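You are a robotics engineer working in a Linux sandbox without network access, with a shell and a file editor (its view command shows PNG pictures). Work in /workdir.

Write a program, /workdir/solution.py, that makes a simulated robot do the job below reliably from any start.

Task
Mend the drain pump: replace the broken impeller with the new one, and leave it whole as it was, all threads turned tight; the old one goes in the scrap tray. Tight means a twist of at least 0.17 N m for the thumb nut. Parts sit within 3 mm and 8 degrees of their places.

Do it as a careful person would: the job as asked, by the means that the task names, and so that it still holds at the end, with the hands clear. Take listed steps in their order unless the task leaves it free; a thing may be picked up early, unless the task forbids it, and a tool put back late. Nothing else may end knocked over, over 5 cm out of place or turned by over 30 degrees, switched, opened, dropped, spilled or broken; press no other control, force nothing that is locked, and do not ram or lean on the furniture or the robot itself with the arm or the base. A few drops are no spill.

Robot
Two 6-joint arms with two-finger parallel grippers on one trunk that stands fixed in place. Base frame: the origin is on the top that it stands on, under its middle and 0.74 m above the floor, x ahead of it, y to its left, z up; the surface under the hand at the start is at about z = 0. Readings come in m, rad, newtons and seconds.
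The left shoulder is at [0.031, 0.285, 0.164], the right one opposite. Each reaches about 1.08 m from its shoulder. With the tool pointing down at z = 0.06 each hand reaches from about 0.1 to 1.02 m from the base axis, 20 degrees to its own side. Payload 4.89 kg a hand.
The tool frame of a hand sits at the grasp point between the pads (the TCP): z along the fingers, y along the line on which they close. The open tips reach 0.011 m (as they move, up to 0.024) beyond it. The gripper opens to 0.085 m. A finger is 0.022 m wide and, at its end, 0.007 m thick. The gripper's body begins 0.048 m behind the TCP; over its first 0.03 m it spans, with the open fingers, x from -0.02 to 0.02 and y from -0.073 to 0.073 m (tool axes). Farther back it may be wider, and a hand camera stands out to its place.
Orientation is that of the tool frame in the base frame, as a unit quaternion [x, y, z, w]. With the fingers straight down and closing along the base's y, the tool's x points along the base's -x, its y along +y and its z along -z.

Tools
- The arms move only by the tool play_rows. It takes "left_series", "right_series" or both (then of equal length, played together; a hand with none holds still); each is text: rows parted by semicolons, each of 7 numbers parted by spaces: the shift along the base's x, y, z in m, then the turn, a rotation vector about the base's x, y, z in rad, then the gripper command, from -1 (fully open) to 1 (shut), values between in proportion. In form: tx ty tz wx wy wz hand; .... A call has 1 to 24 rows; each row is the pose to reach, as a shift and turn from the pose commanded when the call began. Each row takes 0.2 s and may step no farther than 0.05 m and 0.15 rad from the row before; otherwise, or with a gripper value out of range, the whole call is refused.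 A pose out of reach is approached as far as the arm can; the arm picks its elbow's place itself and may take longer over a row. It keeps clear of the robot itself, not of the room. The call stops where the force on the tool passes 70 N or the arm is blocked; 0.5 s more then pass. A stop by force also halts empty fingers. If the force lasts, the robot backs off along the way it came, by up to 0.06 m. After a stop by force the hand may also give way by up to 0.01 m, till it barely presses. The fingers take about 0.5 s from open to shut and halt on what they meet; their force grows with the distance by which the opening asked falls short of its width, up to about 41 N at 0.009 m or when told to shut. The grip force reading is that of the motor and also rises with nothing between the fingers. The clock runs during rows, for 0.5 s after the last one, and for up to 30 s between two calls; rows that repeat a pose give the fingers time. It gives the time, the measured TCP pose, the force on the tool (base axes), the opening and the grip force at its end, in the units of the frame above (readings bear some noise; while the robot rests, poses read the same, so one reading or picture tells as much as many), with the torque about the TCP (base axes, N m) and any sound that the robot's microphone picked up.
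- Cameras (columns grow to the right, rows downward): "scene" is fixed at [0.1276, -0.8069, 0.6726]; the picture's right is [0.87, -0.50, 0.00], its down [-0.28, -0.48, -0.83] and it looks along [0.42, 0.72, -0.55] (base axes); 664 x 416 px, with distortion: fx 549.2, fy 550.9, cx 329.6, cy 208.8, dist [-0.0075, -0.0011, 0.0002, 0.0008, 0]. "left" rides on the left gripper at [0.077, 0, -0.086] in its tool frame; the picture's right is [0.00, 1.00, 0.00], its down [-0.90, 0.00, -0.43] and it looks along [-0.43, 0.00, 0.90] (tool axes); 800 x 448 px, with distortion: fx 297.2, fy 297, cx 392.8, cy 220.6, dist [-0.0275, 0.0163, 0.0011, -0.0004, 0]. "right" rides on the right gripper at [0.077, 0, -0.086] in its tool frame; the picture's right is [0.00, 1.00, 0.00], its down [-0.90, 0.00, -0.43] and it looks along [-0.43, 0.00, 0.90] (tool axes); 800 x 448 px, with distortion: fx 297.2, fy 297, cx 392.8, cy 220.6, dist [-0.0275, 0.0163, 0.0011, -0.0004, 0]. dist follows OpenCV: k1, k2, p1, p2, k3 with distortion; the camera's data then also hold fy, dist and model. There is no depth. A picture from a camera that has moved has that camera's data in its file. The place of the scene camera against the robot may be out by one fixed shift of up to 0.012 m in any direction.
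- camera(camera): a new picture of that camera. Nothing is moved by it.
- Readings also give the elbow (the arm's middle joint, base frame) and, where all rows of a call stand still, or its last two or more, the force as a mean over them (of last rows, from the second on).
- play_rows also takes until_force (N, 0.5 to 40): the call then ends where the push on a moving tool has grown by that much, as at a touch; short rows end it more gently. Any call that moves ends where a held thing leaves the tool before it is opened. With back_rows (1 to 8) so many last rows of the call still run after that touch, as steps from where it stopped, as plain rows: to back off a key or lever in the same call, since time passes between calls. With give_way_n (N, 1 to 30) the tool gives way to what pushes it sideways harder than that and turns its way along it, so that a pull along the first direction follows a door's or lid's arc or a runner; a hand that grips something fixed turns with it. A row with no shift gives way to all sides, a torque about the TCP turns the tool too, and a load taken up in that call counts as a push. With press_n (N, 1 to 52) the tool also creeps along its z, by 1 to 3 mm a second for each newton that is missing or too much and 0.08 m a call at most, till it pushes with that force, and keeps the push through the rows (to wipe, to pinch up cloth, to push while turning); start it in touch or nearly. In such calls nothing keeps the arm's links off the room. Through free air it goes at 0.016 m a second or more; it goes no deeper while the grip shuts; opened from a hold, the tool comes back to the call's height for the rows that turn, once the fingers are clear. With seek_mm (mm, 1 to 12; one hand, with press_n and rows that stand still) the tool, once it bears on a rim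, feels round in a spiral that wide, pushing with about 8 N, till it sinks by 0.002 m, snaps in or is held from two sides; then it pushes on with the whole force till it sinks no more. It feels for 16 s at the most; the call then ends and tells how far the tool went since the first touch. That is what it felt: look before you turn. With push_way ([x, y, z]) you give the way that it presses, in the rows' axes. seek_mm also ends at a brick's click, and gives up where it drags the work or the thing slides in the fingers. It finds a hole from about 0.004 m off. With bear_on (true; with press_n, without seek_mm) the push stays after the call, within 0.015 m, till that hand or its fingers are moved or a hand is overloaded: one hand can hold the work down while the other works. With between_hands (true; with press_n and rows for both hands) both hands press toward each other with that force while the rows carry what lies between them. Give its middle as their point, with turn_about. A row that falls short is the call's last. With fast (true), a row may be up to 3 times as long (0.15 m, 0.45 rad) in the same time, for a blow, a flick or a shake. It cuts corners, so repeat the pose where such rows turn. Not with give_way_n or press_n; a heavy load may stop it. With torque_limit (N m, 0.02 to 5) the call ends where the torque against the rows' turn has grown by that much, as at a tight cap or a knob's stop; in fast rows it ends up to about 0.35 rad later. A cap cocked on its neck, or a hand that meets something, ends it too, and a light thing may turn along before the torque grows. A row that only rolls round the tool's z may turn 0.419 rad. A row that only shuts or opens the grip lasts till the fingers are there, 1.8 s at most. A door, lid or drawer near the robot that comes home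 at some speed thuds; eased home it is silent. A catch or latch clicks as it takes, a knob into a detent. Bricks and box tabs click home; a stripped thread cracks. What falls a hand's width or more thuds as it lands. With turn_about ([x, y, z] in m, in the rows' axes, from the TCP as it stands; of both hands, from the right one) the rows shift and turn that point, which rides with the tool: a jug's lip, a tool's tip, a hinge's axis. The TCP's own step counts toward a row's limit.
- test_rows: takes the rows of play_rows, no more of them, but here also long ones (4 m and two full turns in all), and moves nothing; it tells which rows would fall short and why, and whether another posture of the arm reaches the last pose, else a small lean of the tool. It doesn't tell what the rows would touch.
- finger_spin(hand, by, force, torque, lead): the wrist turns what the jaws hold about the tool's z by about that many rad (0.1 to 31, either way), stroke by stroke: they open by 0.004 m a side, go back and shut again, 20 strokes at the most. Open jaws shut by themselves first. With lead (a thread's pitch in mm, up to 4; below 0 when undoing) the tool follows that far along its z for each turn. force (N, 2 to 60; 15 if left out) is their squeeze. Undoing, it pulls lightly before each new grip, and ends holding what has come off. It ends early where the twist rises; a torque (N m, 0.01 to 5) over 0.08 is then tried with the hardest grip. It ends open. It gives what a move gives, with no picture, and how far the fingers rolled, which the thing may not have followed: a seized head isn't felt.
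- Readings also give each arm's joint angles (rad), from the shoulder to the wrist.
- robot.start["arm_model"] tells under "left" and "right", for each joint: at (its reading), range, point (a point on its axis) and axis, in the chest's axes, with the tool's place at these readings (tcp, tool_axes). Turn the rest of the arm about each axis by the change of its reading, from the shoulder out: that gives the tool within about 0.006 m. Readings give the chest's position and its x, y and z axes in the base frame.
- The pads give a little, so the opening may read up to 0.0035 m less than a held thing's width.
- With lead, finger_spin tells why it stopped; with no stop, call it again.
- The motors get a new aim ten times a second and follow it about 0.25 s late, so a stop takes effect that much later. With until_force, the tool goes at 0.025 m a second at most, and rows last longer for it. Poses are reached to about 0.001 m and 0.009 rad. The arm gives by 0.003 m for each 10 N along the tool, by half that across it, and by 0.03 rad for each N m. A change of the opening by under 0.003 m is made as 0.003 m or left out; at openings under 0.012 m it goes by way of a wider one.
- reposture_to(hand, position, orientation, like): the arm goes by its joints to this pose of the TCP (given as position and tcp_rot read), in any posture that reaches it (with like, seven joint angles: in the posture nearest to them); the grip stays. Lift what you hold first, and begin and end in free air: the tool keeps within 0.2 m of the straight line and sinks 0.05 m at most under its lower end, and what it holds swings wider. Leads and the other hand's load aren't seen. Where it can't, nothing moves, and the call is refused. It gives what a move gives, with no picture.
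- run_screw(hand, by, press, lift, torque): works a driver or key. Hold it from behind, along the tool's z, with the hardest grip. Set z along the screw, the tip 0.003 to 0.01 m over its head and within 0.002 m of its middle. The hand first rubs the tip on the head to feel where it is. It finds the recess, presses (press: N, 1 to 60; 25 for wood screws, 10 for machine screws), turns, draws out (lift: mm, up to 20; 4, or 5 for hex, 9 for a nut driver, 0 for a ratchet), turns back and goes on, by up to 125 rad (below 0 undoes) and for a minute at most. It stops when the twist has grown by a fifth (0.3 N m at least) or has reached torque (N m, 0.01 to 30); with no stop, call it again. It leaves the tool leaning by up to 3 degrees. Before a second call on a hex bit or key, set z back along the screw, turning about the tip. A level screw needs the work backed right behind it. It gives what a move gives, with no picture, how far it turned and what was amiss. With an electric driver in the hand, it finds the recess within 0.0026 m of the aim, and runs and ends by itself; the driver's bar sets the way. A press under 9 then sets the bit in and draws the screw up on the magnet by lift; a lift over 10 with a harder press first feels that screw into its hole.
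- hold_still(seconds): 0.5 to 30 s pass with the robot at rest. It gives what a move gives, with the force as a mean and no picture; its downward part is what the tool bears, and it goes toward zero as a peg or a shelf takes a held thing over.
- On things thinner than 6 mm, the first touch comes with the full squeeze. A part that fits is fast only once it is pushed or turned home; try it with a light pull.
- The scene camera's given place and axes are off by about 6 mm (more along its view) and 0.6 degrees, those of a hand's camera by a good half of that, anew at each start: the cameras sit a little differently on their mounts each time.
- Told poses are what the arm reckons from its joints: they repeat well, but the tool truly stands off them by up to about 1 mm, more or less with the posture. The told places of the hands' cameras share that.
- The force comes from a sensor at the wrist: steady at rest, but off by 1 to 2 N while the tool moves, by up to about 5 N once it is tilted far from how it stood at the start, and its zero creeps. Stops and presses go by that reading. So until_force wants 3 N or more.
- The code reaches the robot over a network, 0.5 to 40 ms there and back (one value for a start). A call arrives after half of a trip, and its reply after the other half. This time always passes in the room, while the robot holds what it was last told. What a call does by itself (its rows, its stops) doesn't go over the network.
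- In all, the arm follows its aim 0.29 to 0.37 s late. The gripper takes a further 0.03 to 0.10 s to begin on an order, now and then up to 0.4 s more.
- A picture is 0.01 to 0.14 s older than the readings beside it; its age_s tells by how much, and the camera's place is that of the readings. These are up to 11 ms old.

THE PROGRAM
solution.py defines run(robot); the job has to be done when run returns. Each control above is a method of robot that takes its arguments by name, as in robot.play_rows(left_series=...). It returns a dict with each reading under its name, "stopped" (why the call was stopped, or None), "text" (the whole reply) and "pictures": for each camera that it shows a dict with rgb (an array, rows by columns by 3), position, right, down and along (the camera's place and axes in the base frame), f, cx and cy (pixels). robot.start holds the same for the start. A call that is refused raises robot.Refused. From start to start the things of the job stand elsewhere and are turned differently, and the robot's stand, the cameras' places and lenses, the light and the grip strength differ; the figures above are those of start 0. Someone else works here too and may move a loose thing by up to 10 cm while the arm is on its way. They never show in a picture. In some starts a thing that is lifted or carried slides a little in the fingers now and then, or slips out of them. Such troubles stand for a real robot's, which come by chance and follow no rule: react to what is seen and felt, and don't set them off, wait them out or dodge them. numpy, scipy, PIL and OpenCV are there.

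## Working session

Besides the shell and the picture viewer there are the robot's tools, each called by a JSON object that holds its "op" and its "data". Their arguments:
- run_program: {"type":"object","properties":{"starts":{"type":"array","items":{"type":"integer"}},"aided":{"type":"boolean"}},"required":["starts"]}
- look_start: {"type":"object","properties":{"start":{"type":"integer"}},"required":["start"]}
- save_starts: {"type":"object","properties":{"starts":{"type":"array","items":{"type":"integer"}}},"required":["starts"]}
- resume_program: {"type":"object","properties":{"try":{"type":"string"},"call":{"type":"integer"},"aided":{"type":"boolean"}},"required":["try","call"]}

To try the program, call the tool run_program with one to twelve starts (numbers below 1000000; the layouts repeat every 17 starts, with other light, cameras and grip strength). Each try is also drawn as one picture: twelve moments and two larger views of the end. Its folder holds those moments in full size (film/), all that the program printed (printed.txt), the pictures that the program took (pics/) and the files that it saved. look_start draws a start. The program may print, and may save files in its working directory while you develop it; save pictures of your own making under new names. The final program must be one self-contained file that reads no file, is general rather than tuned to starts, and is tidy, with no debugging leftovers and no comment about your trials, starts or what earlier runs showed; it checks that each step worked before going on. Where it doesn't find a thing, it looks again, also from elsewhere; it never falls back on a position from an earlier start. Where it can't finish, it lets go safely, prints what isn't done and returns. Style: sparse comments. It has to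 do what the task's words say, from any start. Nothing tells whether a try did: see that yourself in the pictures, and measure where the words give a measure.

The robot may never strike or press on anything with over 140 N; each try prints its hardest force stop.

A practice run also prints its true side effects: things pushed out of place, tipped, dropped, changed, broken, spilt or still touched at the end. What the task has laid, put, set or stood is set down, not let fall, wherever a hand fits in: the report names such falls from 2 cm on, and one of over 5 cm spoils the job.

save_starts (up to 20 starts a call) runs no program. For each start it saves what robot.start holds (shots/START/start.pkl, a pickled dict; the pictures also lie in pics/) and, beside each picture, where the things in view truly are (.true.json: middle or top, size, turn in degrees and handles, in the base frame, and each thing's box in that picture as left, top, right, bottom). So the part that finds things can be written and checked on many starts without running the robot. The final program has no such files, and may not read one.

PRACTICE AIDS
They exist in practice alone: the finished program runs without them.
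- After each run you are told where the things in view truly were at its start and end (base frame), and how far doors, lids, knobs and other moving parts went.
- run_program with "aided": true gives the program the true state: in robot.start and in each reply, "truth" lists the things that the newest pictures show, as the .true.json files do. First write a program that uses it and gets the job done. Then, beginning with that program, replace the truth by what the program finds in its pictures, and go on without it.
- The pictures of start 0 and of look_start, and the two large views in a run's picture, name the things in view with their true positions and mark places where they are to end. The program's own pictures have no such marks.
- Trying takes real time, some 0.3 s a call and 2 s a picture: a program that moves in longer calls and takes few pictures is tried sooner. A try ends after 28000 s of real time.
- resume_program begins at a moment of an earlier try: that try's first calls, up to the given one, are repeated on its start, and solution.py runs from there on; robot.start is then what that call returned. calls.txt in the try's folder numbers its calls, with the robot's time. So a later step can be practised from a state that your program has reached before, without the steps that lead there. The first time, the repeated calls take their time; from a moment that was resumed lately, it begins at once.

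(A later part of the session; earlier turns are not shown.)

```bash
cd /workdir && wc -l src/*.py dev/* 2>/dev/null; cat build.sh; cat src/a_head.py src/b_shapes.py
```

```text
    61 src/a_head.py
   166 src/b_shapes.py
   153 src/c_vision.py
    95 src/d_hand.py
   713 src/e_job.py
    23 dev/e1.py
    29 dev/e10.py
    57 dev/e11.py
    46 dev/e12.py
    18 dev/e13.py
    11 dev/e2.py
    24 dev/e3.py
    21 dev/e4.py
    25 dev/e5.py
    20 dev/e6.py
     7 dev/e7.py
    26 dev/e8.py
    14 dev/e9.py
    64 dev/hooks.py
    80 dev/lib.py
    13 dev/mont.py
     3 dev/mount0.npy
     9 dev/mounts.pkl
    27 dev/resume.py
    19 dev/rv.py
     4 dev/show.sh
     3 dev/sum.sh
    20 dev/t1.py
    10 dev/t2.py
    36 dev/t3.py
    24 dev/t4.py
    17 dev/t5.py
    25 dev/t6.py
    48 dev/vt.py
  1911 total
#!/bin/bash
cd /workdir; cat src/*.py > solution.py
[ "$1" = final ] || cat dev/hooks.py >> solution.py
python -c "import ast;compile(open('solution.py').read(),'s','exec');exec(open('solution.py').read())" && wc -l solution.py
"""Replace the impeller of the drain pump.

The right hand does the work and finds everything with its own camera, by fitting
solid models of the parts to the edges in its pictures. The left hand holds the motor
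down while the old impeller is pulled.
"""
import cv2
import numpy as np
from scipy import ndimage
from scipy.spatial import cKDTree
from scipy.spatial.transform import Rotation

PI = np.pi
MM = 0.001
UP = np.array([0.0, 0.0, 1.0])


def turn_z(angle):
    return Rotation.from_rotvec([0, 0, angle]).as_matrix()


def wrap(angle, period=2 * PI):
    return (angle + period / 2) % period - period / 2


def unit(v):
    return v / np.maximum(np.linalg.norm(v, axis=-1, keepdims=True), 1e-12)


class Pose:
    def __init__(self, p=(0, 0, 0), R=None):
        self.p = np.array(p, float)
        self.R = np.eye(3) if R is None else np.array(R, float)

    def __call__(self, points):
        return np.asarray(points, float) @ self.R.T + self.p

    def __matmul__(self, other):
        return Pose(self(other.p), self.R @ other.R)

    def inverse(self):
        return Pose(-self.p @ self.R, self.R.T)

    def raised(self, dz):
        return Pose(self.p + dz * UP, self.R)

    def nudged(self, change, axes=np.eye(3)):
        """Shifted along and turned about the axes by the six numbers."""
        return Pose(self.p + axes @ change[:3], Rotation.from_rotvec(axes @ change[3:]).as_matrix() @ self.R)

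    @property
    def yaw(self):
        return np.arctan2(-self.R[0, 1], self.R[1, 1])

    @property
    def tilt(self):
        return np.arccos(np.clip(self.R[2, 2], -1, 1))


def upright(x, y, z, yaw=0.0):
    return Pose((x, y, z), turn_z(yaw))


# ---------------------------------------------------------------- solid models (sizes in mm)

def line_samples(a, b, step):
    length = np.linalg.norm(b - a)
    n = max(1, int(length / step))
    share = (np.arange(n)[:, None] + 0.5) / n
    return a + share * (b - a), np.tile((b - a) / length, (n, 1))


def slab(start, way, low, high):
    way = np.where(np.abs(way) < 1e-12, 1e-12, way)
    a, b = (low - start) / way, (high - start) / way
    return np.minimum(a, b), np.maximum(a, b)


class Box:
    def __init__(self, x, y, z, drawn=True):
        self.low, self.high = np.sort(np.array([x, y, z], float).T, axis=0) * MM
        self.drawn = drawn

    def edges(self, eye, step):
        for axis in range(3):
            j, k = (axis + 1) % 3, (axis + 2) % 3
            for u in (self.low[j], self.high[j]):
                for v in (self.low[k], self.high[k]):
                    a, b = self.low.copy(), self.high.copy()
                    a[j], a[k] = b[j], b[k] = u, v
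                    yield line_samples(a, b, step)

    def span(self, start, way):
        enter, leave = slab(start, way, self.low, self.high)
        return enter.max(axis=1), leave.min(axis=1)


class Ring:
    """A circle on a face, such as the mouth of a hole."""

    def __init__(self, radius, level, at=(0, 0), axis=2):
        self.radius, self.levels, self.drawn = radius * MM, [level * MM], True
        self.frame = np.roll(np.eye(3), -(axis + 1), axis=0)
        self.at = np.array(at) * MM

    def edges(self, eye, step):
        n = max(14, int(2 * PI * self.radius / step))
        angle = 2 * PI * np.arange(n) / n
        c, s = np.cos(angle), np.sin(angle)
        for level in self.levels:
            points = np.c_[self.at + self.radius * np.c_[c, s], np.full(n, level)]
            yield points @ self.frame, np.c_[-s, c, np.zeros(n)] @ self.frame

    def span(self, start, way):
        return np.ones(len(start)), np.zeros(len(start))


class Cylinder(Ring):
    def __init__(self, radius, levels, at=(0, 0), axis=2, drawn=True):
        super().__init__(radius, 0, at, axis)
        self.levels, self.drawn = [level * MM for level in levels], drawn

    def edges(self, eye, step):
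        yield from super().edges(eye, step)
        offset = (self.frame @ eye)[:2] - self.at
        distance = np.linalg.norm(offset)
        if distance > 1.5 * self.radius:
            for side in (-1, 1):
                angle = np.arctan2(offset[1], offset[0]) + side * np.arccos(self.radius / distance)
                spot = self.at + self.radius * np.array([np.cos(angle), np.sin(angle)])
                yield line_samples(*(np.r_[spot, level] @ self.frame for level in self.levels), step)

    def span(self, start, way):
        start, way = start @ self.frame.T, way @ self.frame.T
        offset = start[:, :2] - self.at
        a = np.maximum((way[:, :2] ** 2).sum(axis=1), 1e-12)
        b = (offset * way[:, :2]).sum(axis=1)
        root = np.sqrt(np.maximum(b * b - a * ((offset ** 2).sum(axis=1) - self.radius ** 2), 0))
        enter, leave = slab(start[:, 2], way[:, 2], *self.levels)
        return np.maximum(enter, (-b - root) / a), np.minimum(leave, (-b + root) / a)


class Model:
    def __init__(self, *solids):
        self.solids = solids

    def hides(self, points, eye):
        way = unit(eye - points)
        reach = np.linalg.norm(eye - points, axis=1)
        hidden = np.zeros(len(points), bool)
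        for solid in self.solids:
            enter, leave = solid.span(points, way)
            hidden |= np.minimum(leave, reach) - np.maximum(enter, 0) > 0.5 * MM
        return hidden

    def all_edges(self, eye, step):
        for solid in self.solids:
            if solid.drawn:
                yield from solid.edges(eye, step)

    def cloud(self):
        eye = np.array([1.0, 0.0, 0.0])
        return np.concatenate([points for solid in self.solids for points, _ in solid.edges(eye, 6 * MM)])

    def edges(self, eye, step):
        points, tangents = (np.concatenate(column) for column in zip(*self.all_edges(eye, step)))
        seen = ~self.hides(points, eye)
        return points[seen], tangents[seen]


class Group(Model):
    """Several models, each at its pose, as one."""

    def __init__(self, *members):
        self.members = members

    def hides(self, points, eye):
        return np.any([model.hides(pose.inverse()(points), pose.inverse()(eye)) for model, pose in self.members], axis=0)

    def all_edges(self, eye, step):
        for model, pose in self.members:
            for points, tangents in model.all_edges(pose.inverse()(eye), step):
                yield pose(points), tangents @ pose.R.T


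SIDES = (-1, 1)
STUD_Y = 56
NUT = Model(Cylinder(7, (0, 6)), Cylinder(12.4, (6, 16)), Ring(3.3, 16), Ring(3.3, 0))
PLATE = Model(Box((-23.9, 23.9), (-68, 68), (0, 4)), Ring(17.5, 4), Ring(17.5, 0),
              *(Box((21.6 * s, 23.9 * s), (-36, 36), (4, 12.8)) for s in SIDES),
              *(Ring(3.5, z, (0, STUD_Y * s)) for s in SIDES for z in (0, 4)))
HOUSING = Model(Cylinder(36, (0, 34)), Cylinder(16, (34, 65)), Ring(11.8, 66.3),
                Cylinder(11.2, (-72, -34), (0, 18.2), axis=0))
IMPELLER = Model(Cylinder(7.5, (0, 25.7)), Box((-21, 21), (-1.5, 1.5), (1, 13.7)),
                 Box((-1.5, 1.5), (-21, 21), (1, 13.7)))
TRAY = Model(Box((-55, 55), (-45, 45), (24.9, 25)), Box((-52, 52), (-42, 42), (24.9, 25)))
MOTOR = Model(Box((-49.9, 49.9), (-70, 70), (0, 3)), Box((-30, 30), (-30, 30), (3, 52), drawn=False),
              Box((30, 48), (-25, 25), (8, 46), drawn=False), Box((-56, -42), (-18, 18), (54, 78), drawn=False),
              Cylinder(41.7, (52, 62), drawn=False), Ring(41.8, 67.5), Ring(30.8, 62), Ring(36, 62),
              Box((-10, 10), (-68, 68), (54.3, 60.3)),
              *(Cylinder(5.7, (60, 92.5), (0, STUD_Y * s), drawn=False) for s in SIDES),
              *(Cylinder(2.5, (92.5, 113.5), (0, STUD_Y * s)) for s in SIDES))


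def finger_reach(gap):
    """How far the fingertips stand beyond the tool point at this opening."""
    return np.sqrt(0.0575 ** 2 - (gap / 2 - 0.0055) ** 2) - 0.033


def gripper_model(gap):
    inner, tip = gap / 2 / MM - 0.4, finger_reach(gap) / MM + 1
    solids = [Box((-40, 40), (-45, 45), (-140, -46))]
    for s in SIDES:
        solids += [Box((-12, 12), (inner * s, (inner + 9) * s), (-60, tip)),
                   Box((-15, 15), ((inner + 2) * s, (inner + 17) * s), (-60, tip - 16)),
                   Box((-20, 20), (min(inner, 14) * s, 76 * s), (-80, tip - 46))]
    return Model(*solids)


def distances_from_hand(tool, gap, points):
    """How far each point stays from the hand and its camera as they come in along the tool's z."""
    local, distances = tool.inverse()(points), []
    for box in (*gripper_model(gap).solids, Box((40, 100), (-25, 25), (-120, -66))):
        outside = np.maximum(np.maximum(box.low - local, local - box.high), 0)
        outside[:, 2] = np.maximum(local[:, 2] - box.high[2], 0)
        distances.append(np.linalg.norm(outside, axis=1))
    return np.min(distances, axis=0)
```

```bash
cd /workdir && cat src/c_vision.py src/d_hand.py
```

```text
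# ---------------------------------------------------------------- pictures

class View:
    """One picture of the hand camera, with the tool's pose and opening when it was taken."""

    def __init__(self, picture, tool, gap, mount):
        self.told = Pose(picture["position"], np.array([picture[k] for k in ("right", "down", "along")]).T)
        self.camera = self.told @ mount
        self.focal = np.array([picture["f"], picture.get("fy", picture["f"])])
        self.centre = np.array([picture["cx"], picture["cy"]])
        self.dist = np.array(picture.get("dist", np.zeros(5)), float)
        self.rgb = cv2.GaussianBlur(picture["rgb"].astype(np.float32), (0, 0), 0.7)
        self.tone = np.log(self.rgb + 25)
        self.tool, self.gripper = tool, (gripper_model(gap), tool)

    def project(self, points, camera=None):
        camera = camera or self.camera
        q = (points - camera.p) @ camera.R
        depth = np.maximum(q[..., 2], 1e-3)
        x, y = np.clip(q[..., 0] / depth, -3, 3), np.clip(q[..., 1] / depth, -3, 3)
        k1, k2, p1, p2, k3 = self.dist
        r2 = x * x + y * y
        radial = 1 + r2 * (k1 + r2 * (k2 + r2 * k3))
        return self.centre + self.focal * np.stack([x * radial + 2 * p1 * x * y + p2 * (r2 + 2 * x * x),
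                                                    y * radial + p1 * (r2 + 2 * y * y) + 2 * p2 * x * y], -1)

    def shows(self, points, blockers=()):
        pixels = self.project(points)
        seen = ((pixels > 3) & (pixels < np.array(self.rgb.shape[1::-1]) - 4)).all(axis=1)
        for model, pose in (self.gripper, *blockers):
            back = pose.inverse()
            seen &= ~model.hides(back(points), back(self.camera.p))
        return seen

    def sample(self, image, pixels):
        grid = np.asarray(pixels, np.float32)
        grid = grid if grid.ndim == 3 else grid[None]
        values = cv2.remap(image, grid[..., 0], grid[..., 1], cv2.INTER_LINEAR, borderMode=cv2.BORDER_REPLICATE)
        return values if np.ndim(pixels) == 3 else values[0]

    def outline(self, model, pose, blockers=(), spacing=3.0):
        """The model's edges that this picture should show: own points, pixels and normals."""
        step = spacing * np.linalg.norm(pose.p - self.camera.p) / self.focal[0]
        points, tangents = model.edges(pose.inverse()(self.camera.p), step)
        pixels = self.project(pose(points))
        along = self.project(pose(points + step * tangents)) - pixels
        keep = self.shows(pose(points), blockers) & (np.linalg.norm(along, axis=1) > 0.25 * spacing)
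        return points[keep], pixels[keep], unit(along[keep])[:, ::-1] * [1, -1]

    def edge_offsets(self, pixels, normals, reach):
        """Distance along each normal to the likeliest edge, and that edge's strength (0 to 1)."""
        steps = np.arange(-reach - 1, reach + 1.01, 0.5)
        line = pixels[:, None] + steps[None, :, None] * normals[:, None]
        beside = normals[:, None, ::-1] * [1, -1]
        profile = sum(self.sample(self.rgb, line + k * beside) for k in (-1, 0, 1)) / 3
        slope = np.sqrt(((profile[:, 2:] - profile[:, :-2]) ** 2).mean(axis=2))
        before, here, after = slope[:, :-2], slope[:, 1:-1], slope[:, 2:]
        steps = steps[2:-2]
        faint = 0.03 * (profile[:, 2:-2].mean(axis=2) + 25)
        strength = np.where((here >= before) & (here > after), here ** 2 / (here ** 2 + faint ** 2), 0)
        best = np.argmax(strength * np.exp(-0.7 * (steps / reach) ** 2), axis=1)
        pick = np.arange(len(best)), best
        bend = np.minimum(before[pick] - 2 * here[pick] + after[pick], -1e-9)
        return steps[best] + np.clip(0.25 * (before[pick] - after[pick]) / bend, -0.25, 0.25), strength[pick]

    def support(self, model, pose, blockers=()):
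        """The share of the model's visible edges that the picture bears out."""
        _, pixels, normals = self.outline(model, pose, blockers)
        if len(pixels) < 12:
            return 0.0
        offsets, strength = self.edge_offsets(pixels, normals, 2.0)
        return float(np.mean(strength * np.exp(-(offsets / 1.2) ** 2)))

    def edge_field(self, grid, cell, blockers):
        """Edge directions (as doubled angles) of the picture, laid onto a level grid."""
        pixel = np.linalg.norm(grid - self.camera.p, axis=-1).min() / self.focal[0]
        flat = self.sample(cv2.GaussianBlur(self.tone, (0, 0), max(0.3, 0.5 * cell / pixel)), self.project(grid))
        along_x, along_y = np.gradient(flat, axis=(0, 1))
        field = ((along_x + 1j * along_y) ** 2).mean(axis=2)
        seen = self.shows(grid[::2, ::2].reshape(-1, 3), blockers).reshape(grid[::2, ::2].shape[:2])
        seen = seen.repeat(2, axis=0).repeat(2, axis=1)[:grid.shape[0], :grid.shape[1]]
        return ndimage.gaussian_filter(seen * field / (np.abs(field) + 0.03 ** 2), 0.6).astype(np.complex64)

    def matches(self, model, base, span, yaws, blockers=(), count=4, cell=1.5 * MM):
        """The likeliest poses of the model within a span of the base pose, at its height and lean."""
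        points, tangents = model.edges(base.inverse()(base.p + 10 * UP), 2 * cell)
        points, tangents = points @ base.R.T, tangents @ base.R.T
        level = np.flatnonzero(np.abs(tangents[:, 2]) < 0.7)
        level = level[::max(1, len(level) // 120)]
        points, tangents = points[level], tangents[level]
        margin = int(np.hypot(points[:, 0], points[:, 1]).max() / cell) + 2
        half = (np.array(span) / cell).astype(int)
        axes = [base.p[k] + cell * np.arange(-half[k] - margin, half[k] + margin + 1) for k in (0, 1)]
        heights = np.round(points[:, 2] / (2 * cell)) * 2 * cell
        fields = {h: self.edge_field(np.stack(np.meshgrid(*axes, [base.p[2] + h], indexing="ij"), -1)[:, :, 0],
                                     cell, blockers) for h in set(heights)}
        scores = np.zeros((len(yaws), *(2 * half + 1)), np.float32)
        for score, yaw in zip(scores, yaws):
            cells = np.round(points @ turn_z(yaw).T / cell).astype(int) + margin
            wanted = -np.exp(-2j * (np.arctan2(tangents[:, 1], tangents[:, 0]) + yaw)).astype(np.complex64)
            for (i, j, _), h, direction in zip(cells, heights, wanted):
                score += (fields[h][i:i + score.shape[0], j:j + score.shape[1]] * direction).real
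        best = scores.max(axis=0)
        peaks = np.argwhere(best == ndimage.maximum_filter(best, 7))
        peaks = peaks[np.argsort(-best[tuple(peaks.T)])[:count]]
        return [Pose(base.p + cell * np.r_[peak - half, 0], turn_z(yaws[scores[:, peak[0], peak[1]].argmax()]) @ base.R)
                for peak in peaks]

    def tint(self, points):
        """Red against blue and red against green at these points."""
        red, green, blue = np.log(np.median(self.sample(self.rgb, self.project(points)), axis=0) + 5)
        return np.array([red - blue, red - green])


def adjust(views, arrange, count, blockers=(), reaches=(6, 4, 3, 2, 2)):
    """Find the numbers that lay the bodies' edges onto the pictures' edges.

    arrange(numbers) gives each view's camera and the bodies; a number of 1 is a likely error.
    """
    numbers = np.zeros(count)
    for reach in reaches:
        cameras, bodies = arrange(numbers)
        nudged = [arrange(numbers + 0.01 * e) for e in np.eye(count)]
        rows, wanted, weights = [], [], []
        for i, view in enumerate(views):
            view.camera = cameras[i]
            for k, body in enumerate(bodies):
                points, pixels, normals = view.outline(*body, [*bodies[:k], *bodies[k + 1:], *blockers])
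                if len(points) < 8:
                    continue
                offsets, strength = view.edge_offsets(pixels, normals, reach)
                shifts = [view.project(b[k][1](points), c[i]) - pixels for c, b in nudged]
                rows.append((np.array(shifts) * normals).sum(axis=2).T / 0.01)
                wanted.append(offsets)
                weights.append(strength)
        if not rows:
            break
        rows, wanted, weights = np.concatenate(rows), np.concatenate(wanted), np.concatenate(weights)
        step = np.zeros(count)
        for _ in range(5):
            w = weights / (1 + ((wanted - rows @ step) / (0.3 * reach)) ** 2) ** 2
            step = np.linalg.solve(rows.T @ (w[:, None] * rows) + np.eye(count), rows.T @ (w * wanted) - numbers)
        numbers = numbers + step
    return numbers


def fit(views, model, pose, freedom, blockers=(), reaches=(6, 4, 3, 2, 2), axes=np.eye(3)):
    """freedom: the likely error for shifts along and turns about the axes (0 holds one fixed)."""
    cameras = [view.camera for view in views]
    numbers = adjust(views, lambda n: (cameras, [(model, pose.nudged(n * freedom, axes))]), 6, blockers, reaches)
    return pose.nudged(numbers * freedom, axes)


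# ---------------------------------------------------------------- moving a hand
# An aim is (x, y, z, lean about x, lean about y, yaw); its yaw may run past half a turn.

DOWN = np.diag([-1.0, 1.0, -1.0])
HIGHER = np.array([0, 0, 1.0, 0, 0, 0])


def tool_pose(aim):
    return Pose(aim[:3], turn_z(aim[5]) @ Rotation.from_rotvec([aim[3], aim[4], 0]).as_matrix() @ DOWN)


def aim_for(tool, near_yaw=0.6):
    turn = tool.R @ DOWN
    quat = Rotation.from_matrix(turn).as_quat()
    yaw = near_yaw + wrap(2 * np.arctan2(quat[2], quat[3]) - near_yaw)
    return np.r_[tool.p, Rotation.from_matrix(turn_z(-yaw) @ turn).as_rotvec()[:2], yaw]


def plumb(position, yaw):
    return np.r_[position, 0, 0, yaw]


class Hand:
    def __init__(self, robot, side):
        self.robot, self.side, self.reply = robot, side, robot.start
        self.opening = self.gap if self.read("finger_force") < 5 else 0.0
        self.catch_up()

    def read(self, name):
        return np.array(self.reply[f"{self.side}_{name}"], float)

    @property
    def gap(self):
        return float(self.read("finger_gap"))

    @property
    def tool(self):
        return Pose(self.read("position"), Rotation.from_quat(self.read("tcp_rot")).as_matrix())

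    @property
    def middle_yaw(self):
        """The yaw at which the wrist is in the middle of its range."""
        return self.read("joint angles")[0] * (1 if self.side == "right" else -1)

    def measured(self):
        wrist = self.read("joint angles")[6] * (1 if self.side == "right" else -1)
        return aim_for(self.tool, self.middle_yaw - wrist)

    def catch_up(self):
        """Count further moves from where the tool really is."""
        self.aim = self.measured()

    def play(self, steps, **options):
        """Play (aim, opening) steps as one call. True if the last aim was reached."""
        start, rows = tool_pose(self.aim), []
        for aim, opening in steps:
            turn = Rotation.from_matrix(tool_pose(aim).R @ start.R.T).as_rotvec()
            if abs(turn[2] - (aim[5] - self.aim[5])) > PI:
                turn -= 2 * PI * unit(turn)
            row = (*(aim[:3] - start.p), *turn, np.clip(1 - 2 * opening / 0.085, -1, 1))
            rows.append(" ".join(f"{value:.5f}" for value in row))
        self.reply = self.robot.play_rows(**{f"{self.side}_series": ";".join(rows)}, **options)
        self.aim, self.opening = steps[-1]
        error = self.measured() - self.aim
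        reached = not self.reply["stopped"] and np.abs(error[:3]).max() < 4 * MM and np.abs(error[3:]).max() < 0.1
        if not reached or "press_n" in options:
            self.catch_up()
        return reached

    def move(self, aim, opening=None, step=0.04, **options):
        opening = self.opening if opening is None else opening
        change = aim - self.aim
        count = max(1, int(np.ceil(max(np.linalg.norm(change[:3]) / step, np.linalg.norm(change[3:]) / 0.135))))
        steps = [(self.aim + change * k / count, opening) for k in (*range(1, count + 1), count)]
        return all(self.play(steps[k:k + 21], **options) for k in range(0, len(steps), 21))

    def feel(self, aim, force=5.0, step=2 * MM):
        """Move slowly until something is touched. True if nothing was."""
        return self.move(aim, step=step, until_force=force)

    def press(self, force, rows=6, **options):
        self.play([(self.aim, self.opening)] * rows, press_n=force, **options)

    def set_opening(self, opening):
        self.play([(self.aim, opening)] * 2)

    def rolling(self, angle, rise, opening):
        count = max(1, int(np.ceil(abs(angle) / 0.41)))
        return [(self.aim + np.array([0, 0, rise, 0, 0, angle]) * k / count, opening) for k in range(1, count + 1)]

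    def regrip(self, yaw, opening):
        back = self.rolling(yaw - self.aim[5], 0, opening)
        return self.play([(self.aim, opening)] * 2 + back + [back[-1]] * 2 + [(back[-1][0], 0.0)])
```

```bash
cd /workdir && sed -n 1,380p src/e_job.py
```

```text
# ---------------------------------------------------------------- the parts

class Stuck(Exception):
    """The job cannot go on."""


    """A part was lost or would not go in, and has to be taken anew."""


def persist(action, tries=8):
    for left in reversed(range(tries)):
        try:
            return action()
        except Again as trouble:
            if not left:
                raise Stuck(trouble)
            print(f"Trying again: {trouble}.")


def circle(radius, z, at=(0, 0)):
    angle = np.arange(8) * PI / 4
    return np.c_[at[0] + radius * np.cos(angle), at[1] + radius * np.sin(angle), np.full(8, z)] * MM


# Limits of red against blue and of red against green, compared with the mat.
GREY = ((-0.35, -0.2), (0.35, 0.25))
BRASS = ((0.55, -0.1), (3.0, 0.6))
BROWN = ((0.35, 0.08), (3.0, 0.7))
RED = ((0.5, 0.55), (4.0, 4.0))


class Part:
    """Sizes are given in mm. grip: the tool point's height over the underside; lead_in: the height
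    over its seat at which the part first meets the pump; period: the turn after which it looks the same;
    aside: how far left of the pump it is best laid down."""

    def __init__(self, name, model, colour, face, period, width=0, opening=0, grip=0, grip_yaws=(0,),
                 seat=(0, 0, 0), lead_in=0, play=(0, 0, 0), least_support=0.48, aside=250):
        self.name, self.model, self.colour, self.face, self.period = name, model, colour, face, period
        self.width, self.opening, self.grip, self.lead_in = width * MM, opening * MM, grip * MM, lead_in * MM
        self.grip_yaws, self.seat, self.least_support = grip_yaws, Pose(np.array(seat) * MM), least_support
        self.play, self.aside = np.array([play[0] * MM, play[1] * MM, 0, 0, 0, play[2]]), aside * MM
        self.cloud = model.cloud()
        self.height, self.radius = self.cloud[:, 2].max(), np.hypot(*self.cloud[:, :2].T).max()
        self.pose, self.in_hand, self.seated = None, None, False


def thumb_nut(side):
    return Part(f"{'left' if side > 0 else 'right'} thumb nut", NUT, BRASS, circle(8, 16), 0, 24.8, 34, 27.5,
                np.arange(12) * PI / 6, (0, side * STUD_Y, 100), 14, aside=side * 35)


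def impeller(name, colour, least_support):
    return Part(name, IMPELLER, colour, circle(4, 26), PI / 2, 14.8, 26, 41, np.arange(4) * PI / 2,
                (0, 0, 64), 13, (0, 0, 0.2), least_support)


BOARD_HEIGHT = 0.009
BOARD = np.array([[-0.168, -0.376], [0.106, 0.376]])  # its free top, from the pump's axis
TRAY_FLOOR = 4 * MM
CARRY_HEIGHT = 0.2
YAW_RANGE = (-1.6, 2.75)
ARM_BASES = (((0.06, -0.42), 0.28), ((0.06, 0.42), 0.33))  # and how near the right hand can work to each
FLAT = np.array([3 * MM, 3 * MM, 0, 0, 0, 0.05])

PITCH = 1 * MM
THREAD = 6.1 * MM
STROKE = 2.62  # half the wrist's swing
TIGHT = 0.25


# ---------------------------------------------------------------- finding things

class Bench:
    """The hands and what is known about the things on the board."""

    def __init__(self, robot):
        self.robot = robot
        self.hand, self.helper = Hand(robot, "right"), Hand(robot, "left")
        self.nuts = [thumb_nut(side) for side in SIDES]
        self.plate = Part("clamp plate", PLATE, GREY, circle(8, 4, (0, 38)), PI, 47.9, 60, 24,
                          (PI / 2, -PI / 2), (0, 0, 96), 33, (1, 1, 0.02), aside=160)
        self.housing = Part("housing", HOUSING, GREY, circle(28, 34), 2 * PI, 32, 48, 65,
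                            (0, 0.5, -0.5, 1.0, -1.0), (0, 0, 62), 12, (1, 1, 0.03), 0.5, aside=-150)
        self.old = impeller("broken impeller", BROWN, 0.35)
        self.new = impeller("new impeller", GREY, 0.48)
        self.tray = Part("scrap tray", TRAY, RED, circle(28, 4), PI, least_support=0.35)
        self.parts = [self.housing, self.plate, *self.nuts, self.old, self.new, self.tray]
        self.mount, self.mat_tint, self.pump, self.held = Pose(), np.zeros(2), None, None

    def look(self):
        picture = self.robot.camera(camera="right")["pictures"]["right"]
        return View(picture, self.hand.tool, self.hand.gap, self.mount)

    def standing(self, but=None):
        return [p for p in self.parts if p.pose is not None and p is not but and p is not self.held]

    def hand_blockers(self):
        held = [(self.held.model, self.hand.tool @ self.held.in_hand)] if self.held else []
        return [(gripper_model(self.helper.gap), self.helper.tool), *held]

    def blockers(self, but):
        others = [(p.model, p.pose) for p in self.standing(but) if p is not self.tray]
        return [(MOTOR, self.pump), *others, *self.hand_blockers()]

    def obstacles(self, but):
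        return np.concatenate([self.pump(MOTOR.cloud()), *(p.pose(p.cloud) for p in self.standing(but))])

    def in_tray(self, position):
        return self.tray.pose is not None and (np.abs(self.tray.pose.inverse()(position)[:2]) < (0.05, 0.04)).all()

    def travel(self, aim, height=CARRY_HEIGHT):
        """Rise, cross over and stop above the aim."""
        here, there = self.hand.aim.copy(), aim.copy()
        there[2] = height + (BOARD_HEIGHT if self.pump is None else self.pump.p[2])
        here[2] = max(here[2], there[2])
        for stop in (here, np.r_[there[:2], here[2], there[3:]], there):
            if np.abs(stop - self.hand.aim).max() > 1.5 * MM:
                self.go(stop)

    def go(self, aim, **options):
        reached = self.hand.move(aim, **options)
        self.check_grip()
        if not reached and not self.hand.move(aim, **options):
            self.check_grip()
            raise Again("the hand did not get there")

    def check_grip(self):
        part = self.held
        if part and self.hand.gap < part.width - 4 * MM:
            self.held, part.pose, part.seated = None, None, False
            raise Again(f"the {part.name} slipped from the fingers")

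    def find_pump(self):
        seated = [p for p in self.parts if p.seated]
        whole = Group((MOTOR, Pose()), *((p.model, p.seat) for p in seated))
        level = BOARD_HEIGHT if self.pump is None else self.pump.p[2]
        for x, y in ((0.36, -0.05), (0.36, -0.3), (0.36, 0.2), (0.3, -0.15), (0.45, -0.15)):
            self.travel(plumb((x, y, 0), 0), 0.3)
            view, blockers = self.look(), self.hand_blockers()
            poses = [fit([view], whole, pose, FLAT, blockers) for pose in view.matches(
                whole, upright(x, y, level), (0.18, 0.35), np.arange(0, 2 * PI, 0.06), blockers, cell=2.5 * MM)]
            pose = max(poses, key=lambda pose: view.support(whole, pose, blockers))
            if view.support(whole, pose, blockers) > 0.4:
                self.pump = pose
                for part in seated:
                    part.pose = pose @ part.seat
                mat = np.mgrid[-0.16:0.1:12j, -0.36:0.36:25j, 0:0:1j].reshape(3, -1).T
                self.mat_tint = view.tint(pose(mat)[view.shows(pose(mat), blockers)])
                return view
        raise Stuck("the pump was not found")

    def measure_pump(self, views, calibrate=False):
        """Fit the pump with all that sits on it, and if asked the camera's mount. True if they fit."""
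        seated = [p for p in self.standing() if p.seated]
        offsets = [self.pump.inverse() @ p.pose for p in seated]
        blockers = self.hand_blockers()
        freedom = np.array([np.repeat([4 * MM, 0.007], 3) * calibrate, FLAT + (0, 0, 2 * MM * calibrate, 0, 0, 0),
                            *(p.play for p in seated)])
        free = freedom > 0

        def state(numbers):
            changes = freedom.copy()
            changes[free] *= numbers
            pump = self.pump.nudged(changes[1])
            poses = [pump @ offset.nudged(change) for offset, change in zip(offsets, changes[2:])]
            return self.mount.nudged(changes[0]), pump, poses

        def arrange(numbers):
            mount, pump, poses = state(numbers)
            return [view.told @ mount for view in views], [(MOTOR, pump), *zip((p.model for p in seated), poses)]

        reaches = (12, 9, 7, 5, 3, 2, 2, 1.5) if calibrate else (6, 4, 3, 2, 1.5)
        numbers = adjust(views, arrange, free.sum(), blockers, reaches)
        cameras, bodies = arrange(numbers)
        for view, camera in zip(views, cameras):
            view.camera = camera
        if np.mean([view.support(Group(*bodies), Pose(), blockers) for view in views]) < 0.45:
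            return False
        self.mount, self.pump, poses = state(numbers)
        for part, pose in zip(seated, poses):
            part.pose = pose
        return True

    def calibrate(self):
        """Look at the pump from all sides, to learn how the camera really sits on the hand."""
        for _ in range(3):
            views = [self.find_pump()]
            x, y, z = self.pump.p
            for aim in (plumb((x, y, z + 0.19), -PI / 2), (x + 0.03, y, z + 0.2, 0, 0.45, 0),
                        (x - 0.04, y, z + 0.175, 0, -0.5, 0), *(plumb((x, y, z + 0.19), k * PI / 2) for k in range(3))):
                self.go(np.array(aim))
                views.append(self.look())
            if self.measure_pump(views, calibrate=True):
                return
        raise Stuck("the pump does not look as expected")

    def has_colour(self, view, part, pose):
        tint = view.tint(pose(part.face)) - self.mat_tint
        return (tint > part.colour[0]).all() and (tint < part.colour[1]).all()

    def spot(self, view, part, centre, span):
        """Look for a loose part around a place on the board, and note its pose if it is there."""
        blockers = self.blockers(part)
        yaws = np.arange(0, part.period, 3 * MM / part.radius) if part.period else [0.0]
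        twins = [p.pose.p for p in self.standing(part) if p.model is part.model]
        freedom = FLAT * (1, 1, 1, 1, 1, part.period > 0)
        poses = view.matches(part.model, upright(*centre[:2], self.pump.p[2]), span, yaws, blockers, 6,
                             1.5 * MM if part.radius < 0.03 else 2 * MM)
        if part is not self.tray:
            poses = [pose.raised(TRAY_FLOOR * self.in_tray(pose.p)) for pose in poses]
        best, most = None, part.least_support
        for pose in poses + [part.pose] * (part.pose is not None):
            pose = fit([view], part.model, pose, freedom, blockers)
            support = view.support(part.model, pose, blockers)
            if (support > most and self.has_colour(view, part, pose)
                    and all(np.linalg.norm(pose.p - twin) > part.radius for twin in twins)):
                best, most = pose, support
        if best is not None:
            part.pose, part.seated = best, False
        return best is not None

    def sighted(self, part):
        """Take a picture and find the part in it, near its last place."""
        view = self.look()
        if not part.seated:
            return self.spot(view, part, part.pose.p, (0.12, 0.12))
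        return self.measure_pump([view]) and self.sits(view, part)

    def sits(self, view, part):
        return view.support(part.model, part.pose, self.blockers(part)) > part.least_support - 0.1

    def search(self, part):
        """Find a part that is not where it was."""
        if part.seated:
            self.find_pump()
            return
        for x, y, yaw in ((-0.03, 0, 0), (-0.03, 0.2, 0), (-0.03, -0.2, 0), (0, 0.05, PI / 2), (0, -0.05, -PI / 2),
                          (0, 0, 2.7)):
            self.travel(plumb(self.pump((x, y, 0)), yaw), 0.28)
            if self.spot(self.look(), part, self.pump((-0.03, 0, 0)), (0.17, 0.42)):
                return
        raise Stuck(f"the {part.name} was not found")

    def note_moves(self, view):
        """Follow the loose things that should be in this picture."""
        for part in self.standing():
            blockers = self.blockers(part)
            if (not part.seated and view.shows(part.pose(part.face), blockers).all()
                    and view.support(part.model, part.pose, blockers) < part.least_support):
                self.spot(view, part, part.pose.p, (0.12, 0.12))


# ---------------------------------------------------------------- handling

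class Job(Bench):
    def fence(self):
        """Points before and behind the board, where the trunk and the leaflet stand."""
        along = np.arange(-0.4, 0.4, 0.02)
        return self.pump(np.concatenate([np.c_[np.full(40, x), along, np.full(40, 0.3)] for x in (-0.24, 0.17)]))

    def roomiest(self, part, aims):
        """Of the aims that the wrist reaches, the one with the most room around the hand."""
        points = np.concatenate([self.obstacles(part), self.fence()])

        def cost(aim):
            distances = distances_from_hand(tool_pose(aim), part.opening, points)
            beyond = max(0, YAW_RANGE[0] - aim[5], aim[5] - YAW_RANGE[1])
            return np.exp(-distances / (3 * MM)).sum() + 0.05 * abs(aim[5] - 0.1) + 1000 * beyond

        return min(aims, key=cost)

    def grip_aim(self, part):
        position = part.pose.p + part.grip * UP
        if part.seated:
            return plumb(position, (PI / 2 if part is self.old else part.grip_yaws[0])
                         + (part.pose.yaw if part in (self.plate, self.housing) else self.pump.yaw))
        return self.roomiest(part, [plumb(position, 0.6 + wrap(part.pose.yaw + turn - 0.6)) for turn in part.grip_yaws])

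    def grasp(self, part):
        hand = self.hand
        over = part.height - part.grip + finger_reach(part.opening) + 12 * MM
        for _ in range(6):
            if part.pose is None:
                self.search(part)
            self.travel(self.grip_aim(part))
            if not self.sighted(part):
                self.search(part)
                continue
            aim = self.grip_aim(part)
            self.travel(aim)
            self.go(aim + over * HIGHER, opening=part.opening)
            if not self.sighted(part) or np.linalg.norm(part.pose.p[:2] - aim[:2]) > 8 * MM:
                continue
            turn = wrap(self.grip_aim(part)[5] - aim[5], part.period) if part.period else 0
            aim = plumb(part.pose.p + part.grip * UP, aim[5] + (turn if abs(turn) < 0.2 else 0))
            hand.catch_up()
            hand.move(aim + (over - 8 * MM) * HIGHER)
            if hand.feel(aim, 6, 4 * MM) or hand.aim[2] < aim[2] + 1.5 * MM:
                hand.set_opening(0)
                if abs(hand.gap - part.width) < 2.5 * MM:
                    return
                hand.set_opening(part.opening)
        raise Stuck(f"the {part.name} could not be gripped")

    def hold(self, part):
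        """Note how the part, still at rest, lies in the shut fingers."""
        view = self.look()
        pose = fit([view], part.model, part.pose, FLAT * (1, 1, 1, 1, 1, part.period > 0), self.blockers(part))
        part.in_hand, self.held = view.tool.inverse() @ pose, part

    def follow_slide(self, view):
        """Measure the held part anew if it has slid in the fingers."""
        part, axes = self.held, view.tool.R
        before = view.tool @ part.in_hand
        freedom = np.array([2 * MM, 0.3 * MM, 2 * MM, 0.003, 0.05, 0.03 * (part.period > 0)])
        poses = [fit([view], part.model, before.nudged(np.array([x, 0, z, 0, tilt, 0]), axes), freedom, axes=axes)
                 for x, z, tilt in ((0, 0, 0), (0, 4 * MM, 0), (0, 8 * MM, 0), (3 * MM, 2 * MM, 0), (-3 * MM, 2 * MM, 0),
                                    (0, 2 * MM, 0.15), (0, 2 * MM, -0.15))]
        pose = max(poses, key=lambda pose: view.support(part.model, pose))
        if view.support(part.model, pose) > view.support(part.model, before) + 0.12:
            part.in_hand = view.tool.inverse() @ pose
            return True
        return False

    def carry_aim(self, target):
        return aim_for(target @ self.held.in_hand.inverse())

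    def handy(self, part, target):
        """Of the poses that look like the target, the one that is handiest for the wrist."""
        turns = np.arange(0, 2 * PI - 0.01, part.period or PI / 6)
        return min((Pose(target.p, turn_z(turn) @ target.R) for turn in turns),
                   key=lambda pose: abs(self.carry_aim(pose)[5] - 0.2))

    def let_go(self):
        part, self.held = self.held, None
        part.pose = self.hand.tool @ part.in_hand
        self.hand.set_opening(part.opening)
        self.hand.move(self.hand.aim + 0.03 * HIGHER, step=0.02)

    def lift(self, part):
        """Lift the part clear. False if it is held fast."""
        clear = self.hand.aim + (part.lead_in if part.seated else 0) * HIGHER + 4 * MM * HIGHER
        free = self.hand.feel(clear, 6 if part in self.nuts else 12, 3 * MM)
        self.check_grip()
        if free:
            part.seated = False
        return free

    def take(self, part):
        if part is self.old and part.seated:
            self.pull_impeller()
        elif part in self.nuts and part.seated:
            self.unscrew(part)
        else:
            self.grasp(part)
            self.hold(part)
            if not self.lift(part):
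                self.let_go()
                raise Again(f"the {part.name} would not lift")

    def bring(self, part, deliver):
        def attempt():
            if self.held is not part:
                self.take(part)
            deliver(part)

        persist(attempt)

    def free_place(self, part, shunned=()):
        """An upright pose on the near half of the board, with room around it and out of the other hand's way."""
        others = cKDTree(np.concatenate([self.obstacles(part), *shunned])[:, :2])
        yaw = self.handy(part, self.pump).yaw
        underside = part.cloud[part.cloud[:, 2] < 3 * MM, :2]
        best, most = None, -np.inf
        for x in (-0.13, -0.11, -0.09, -0.07):
            for y in np.arange(-0.335, 0.34, 0.015):
```

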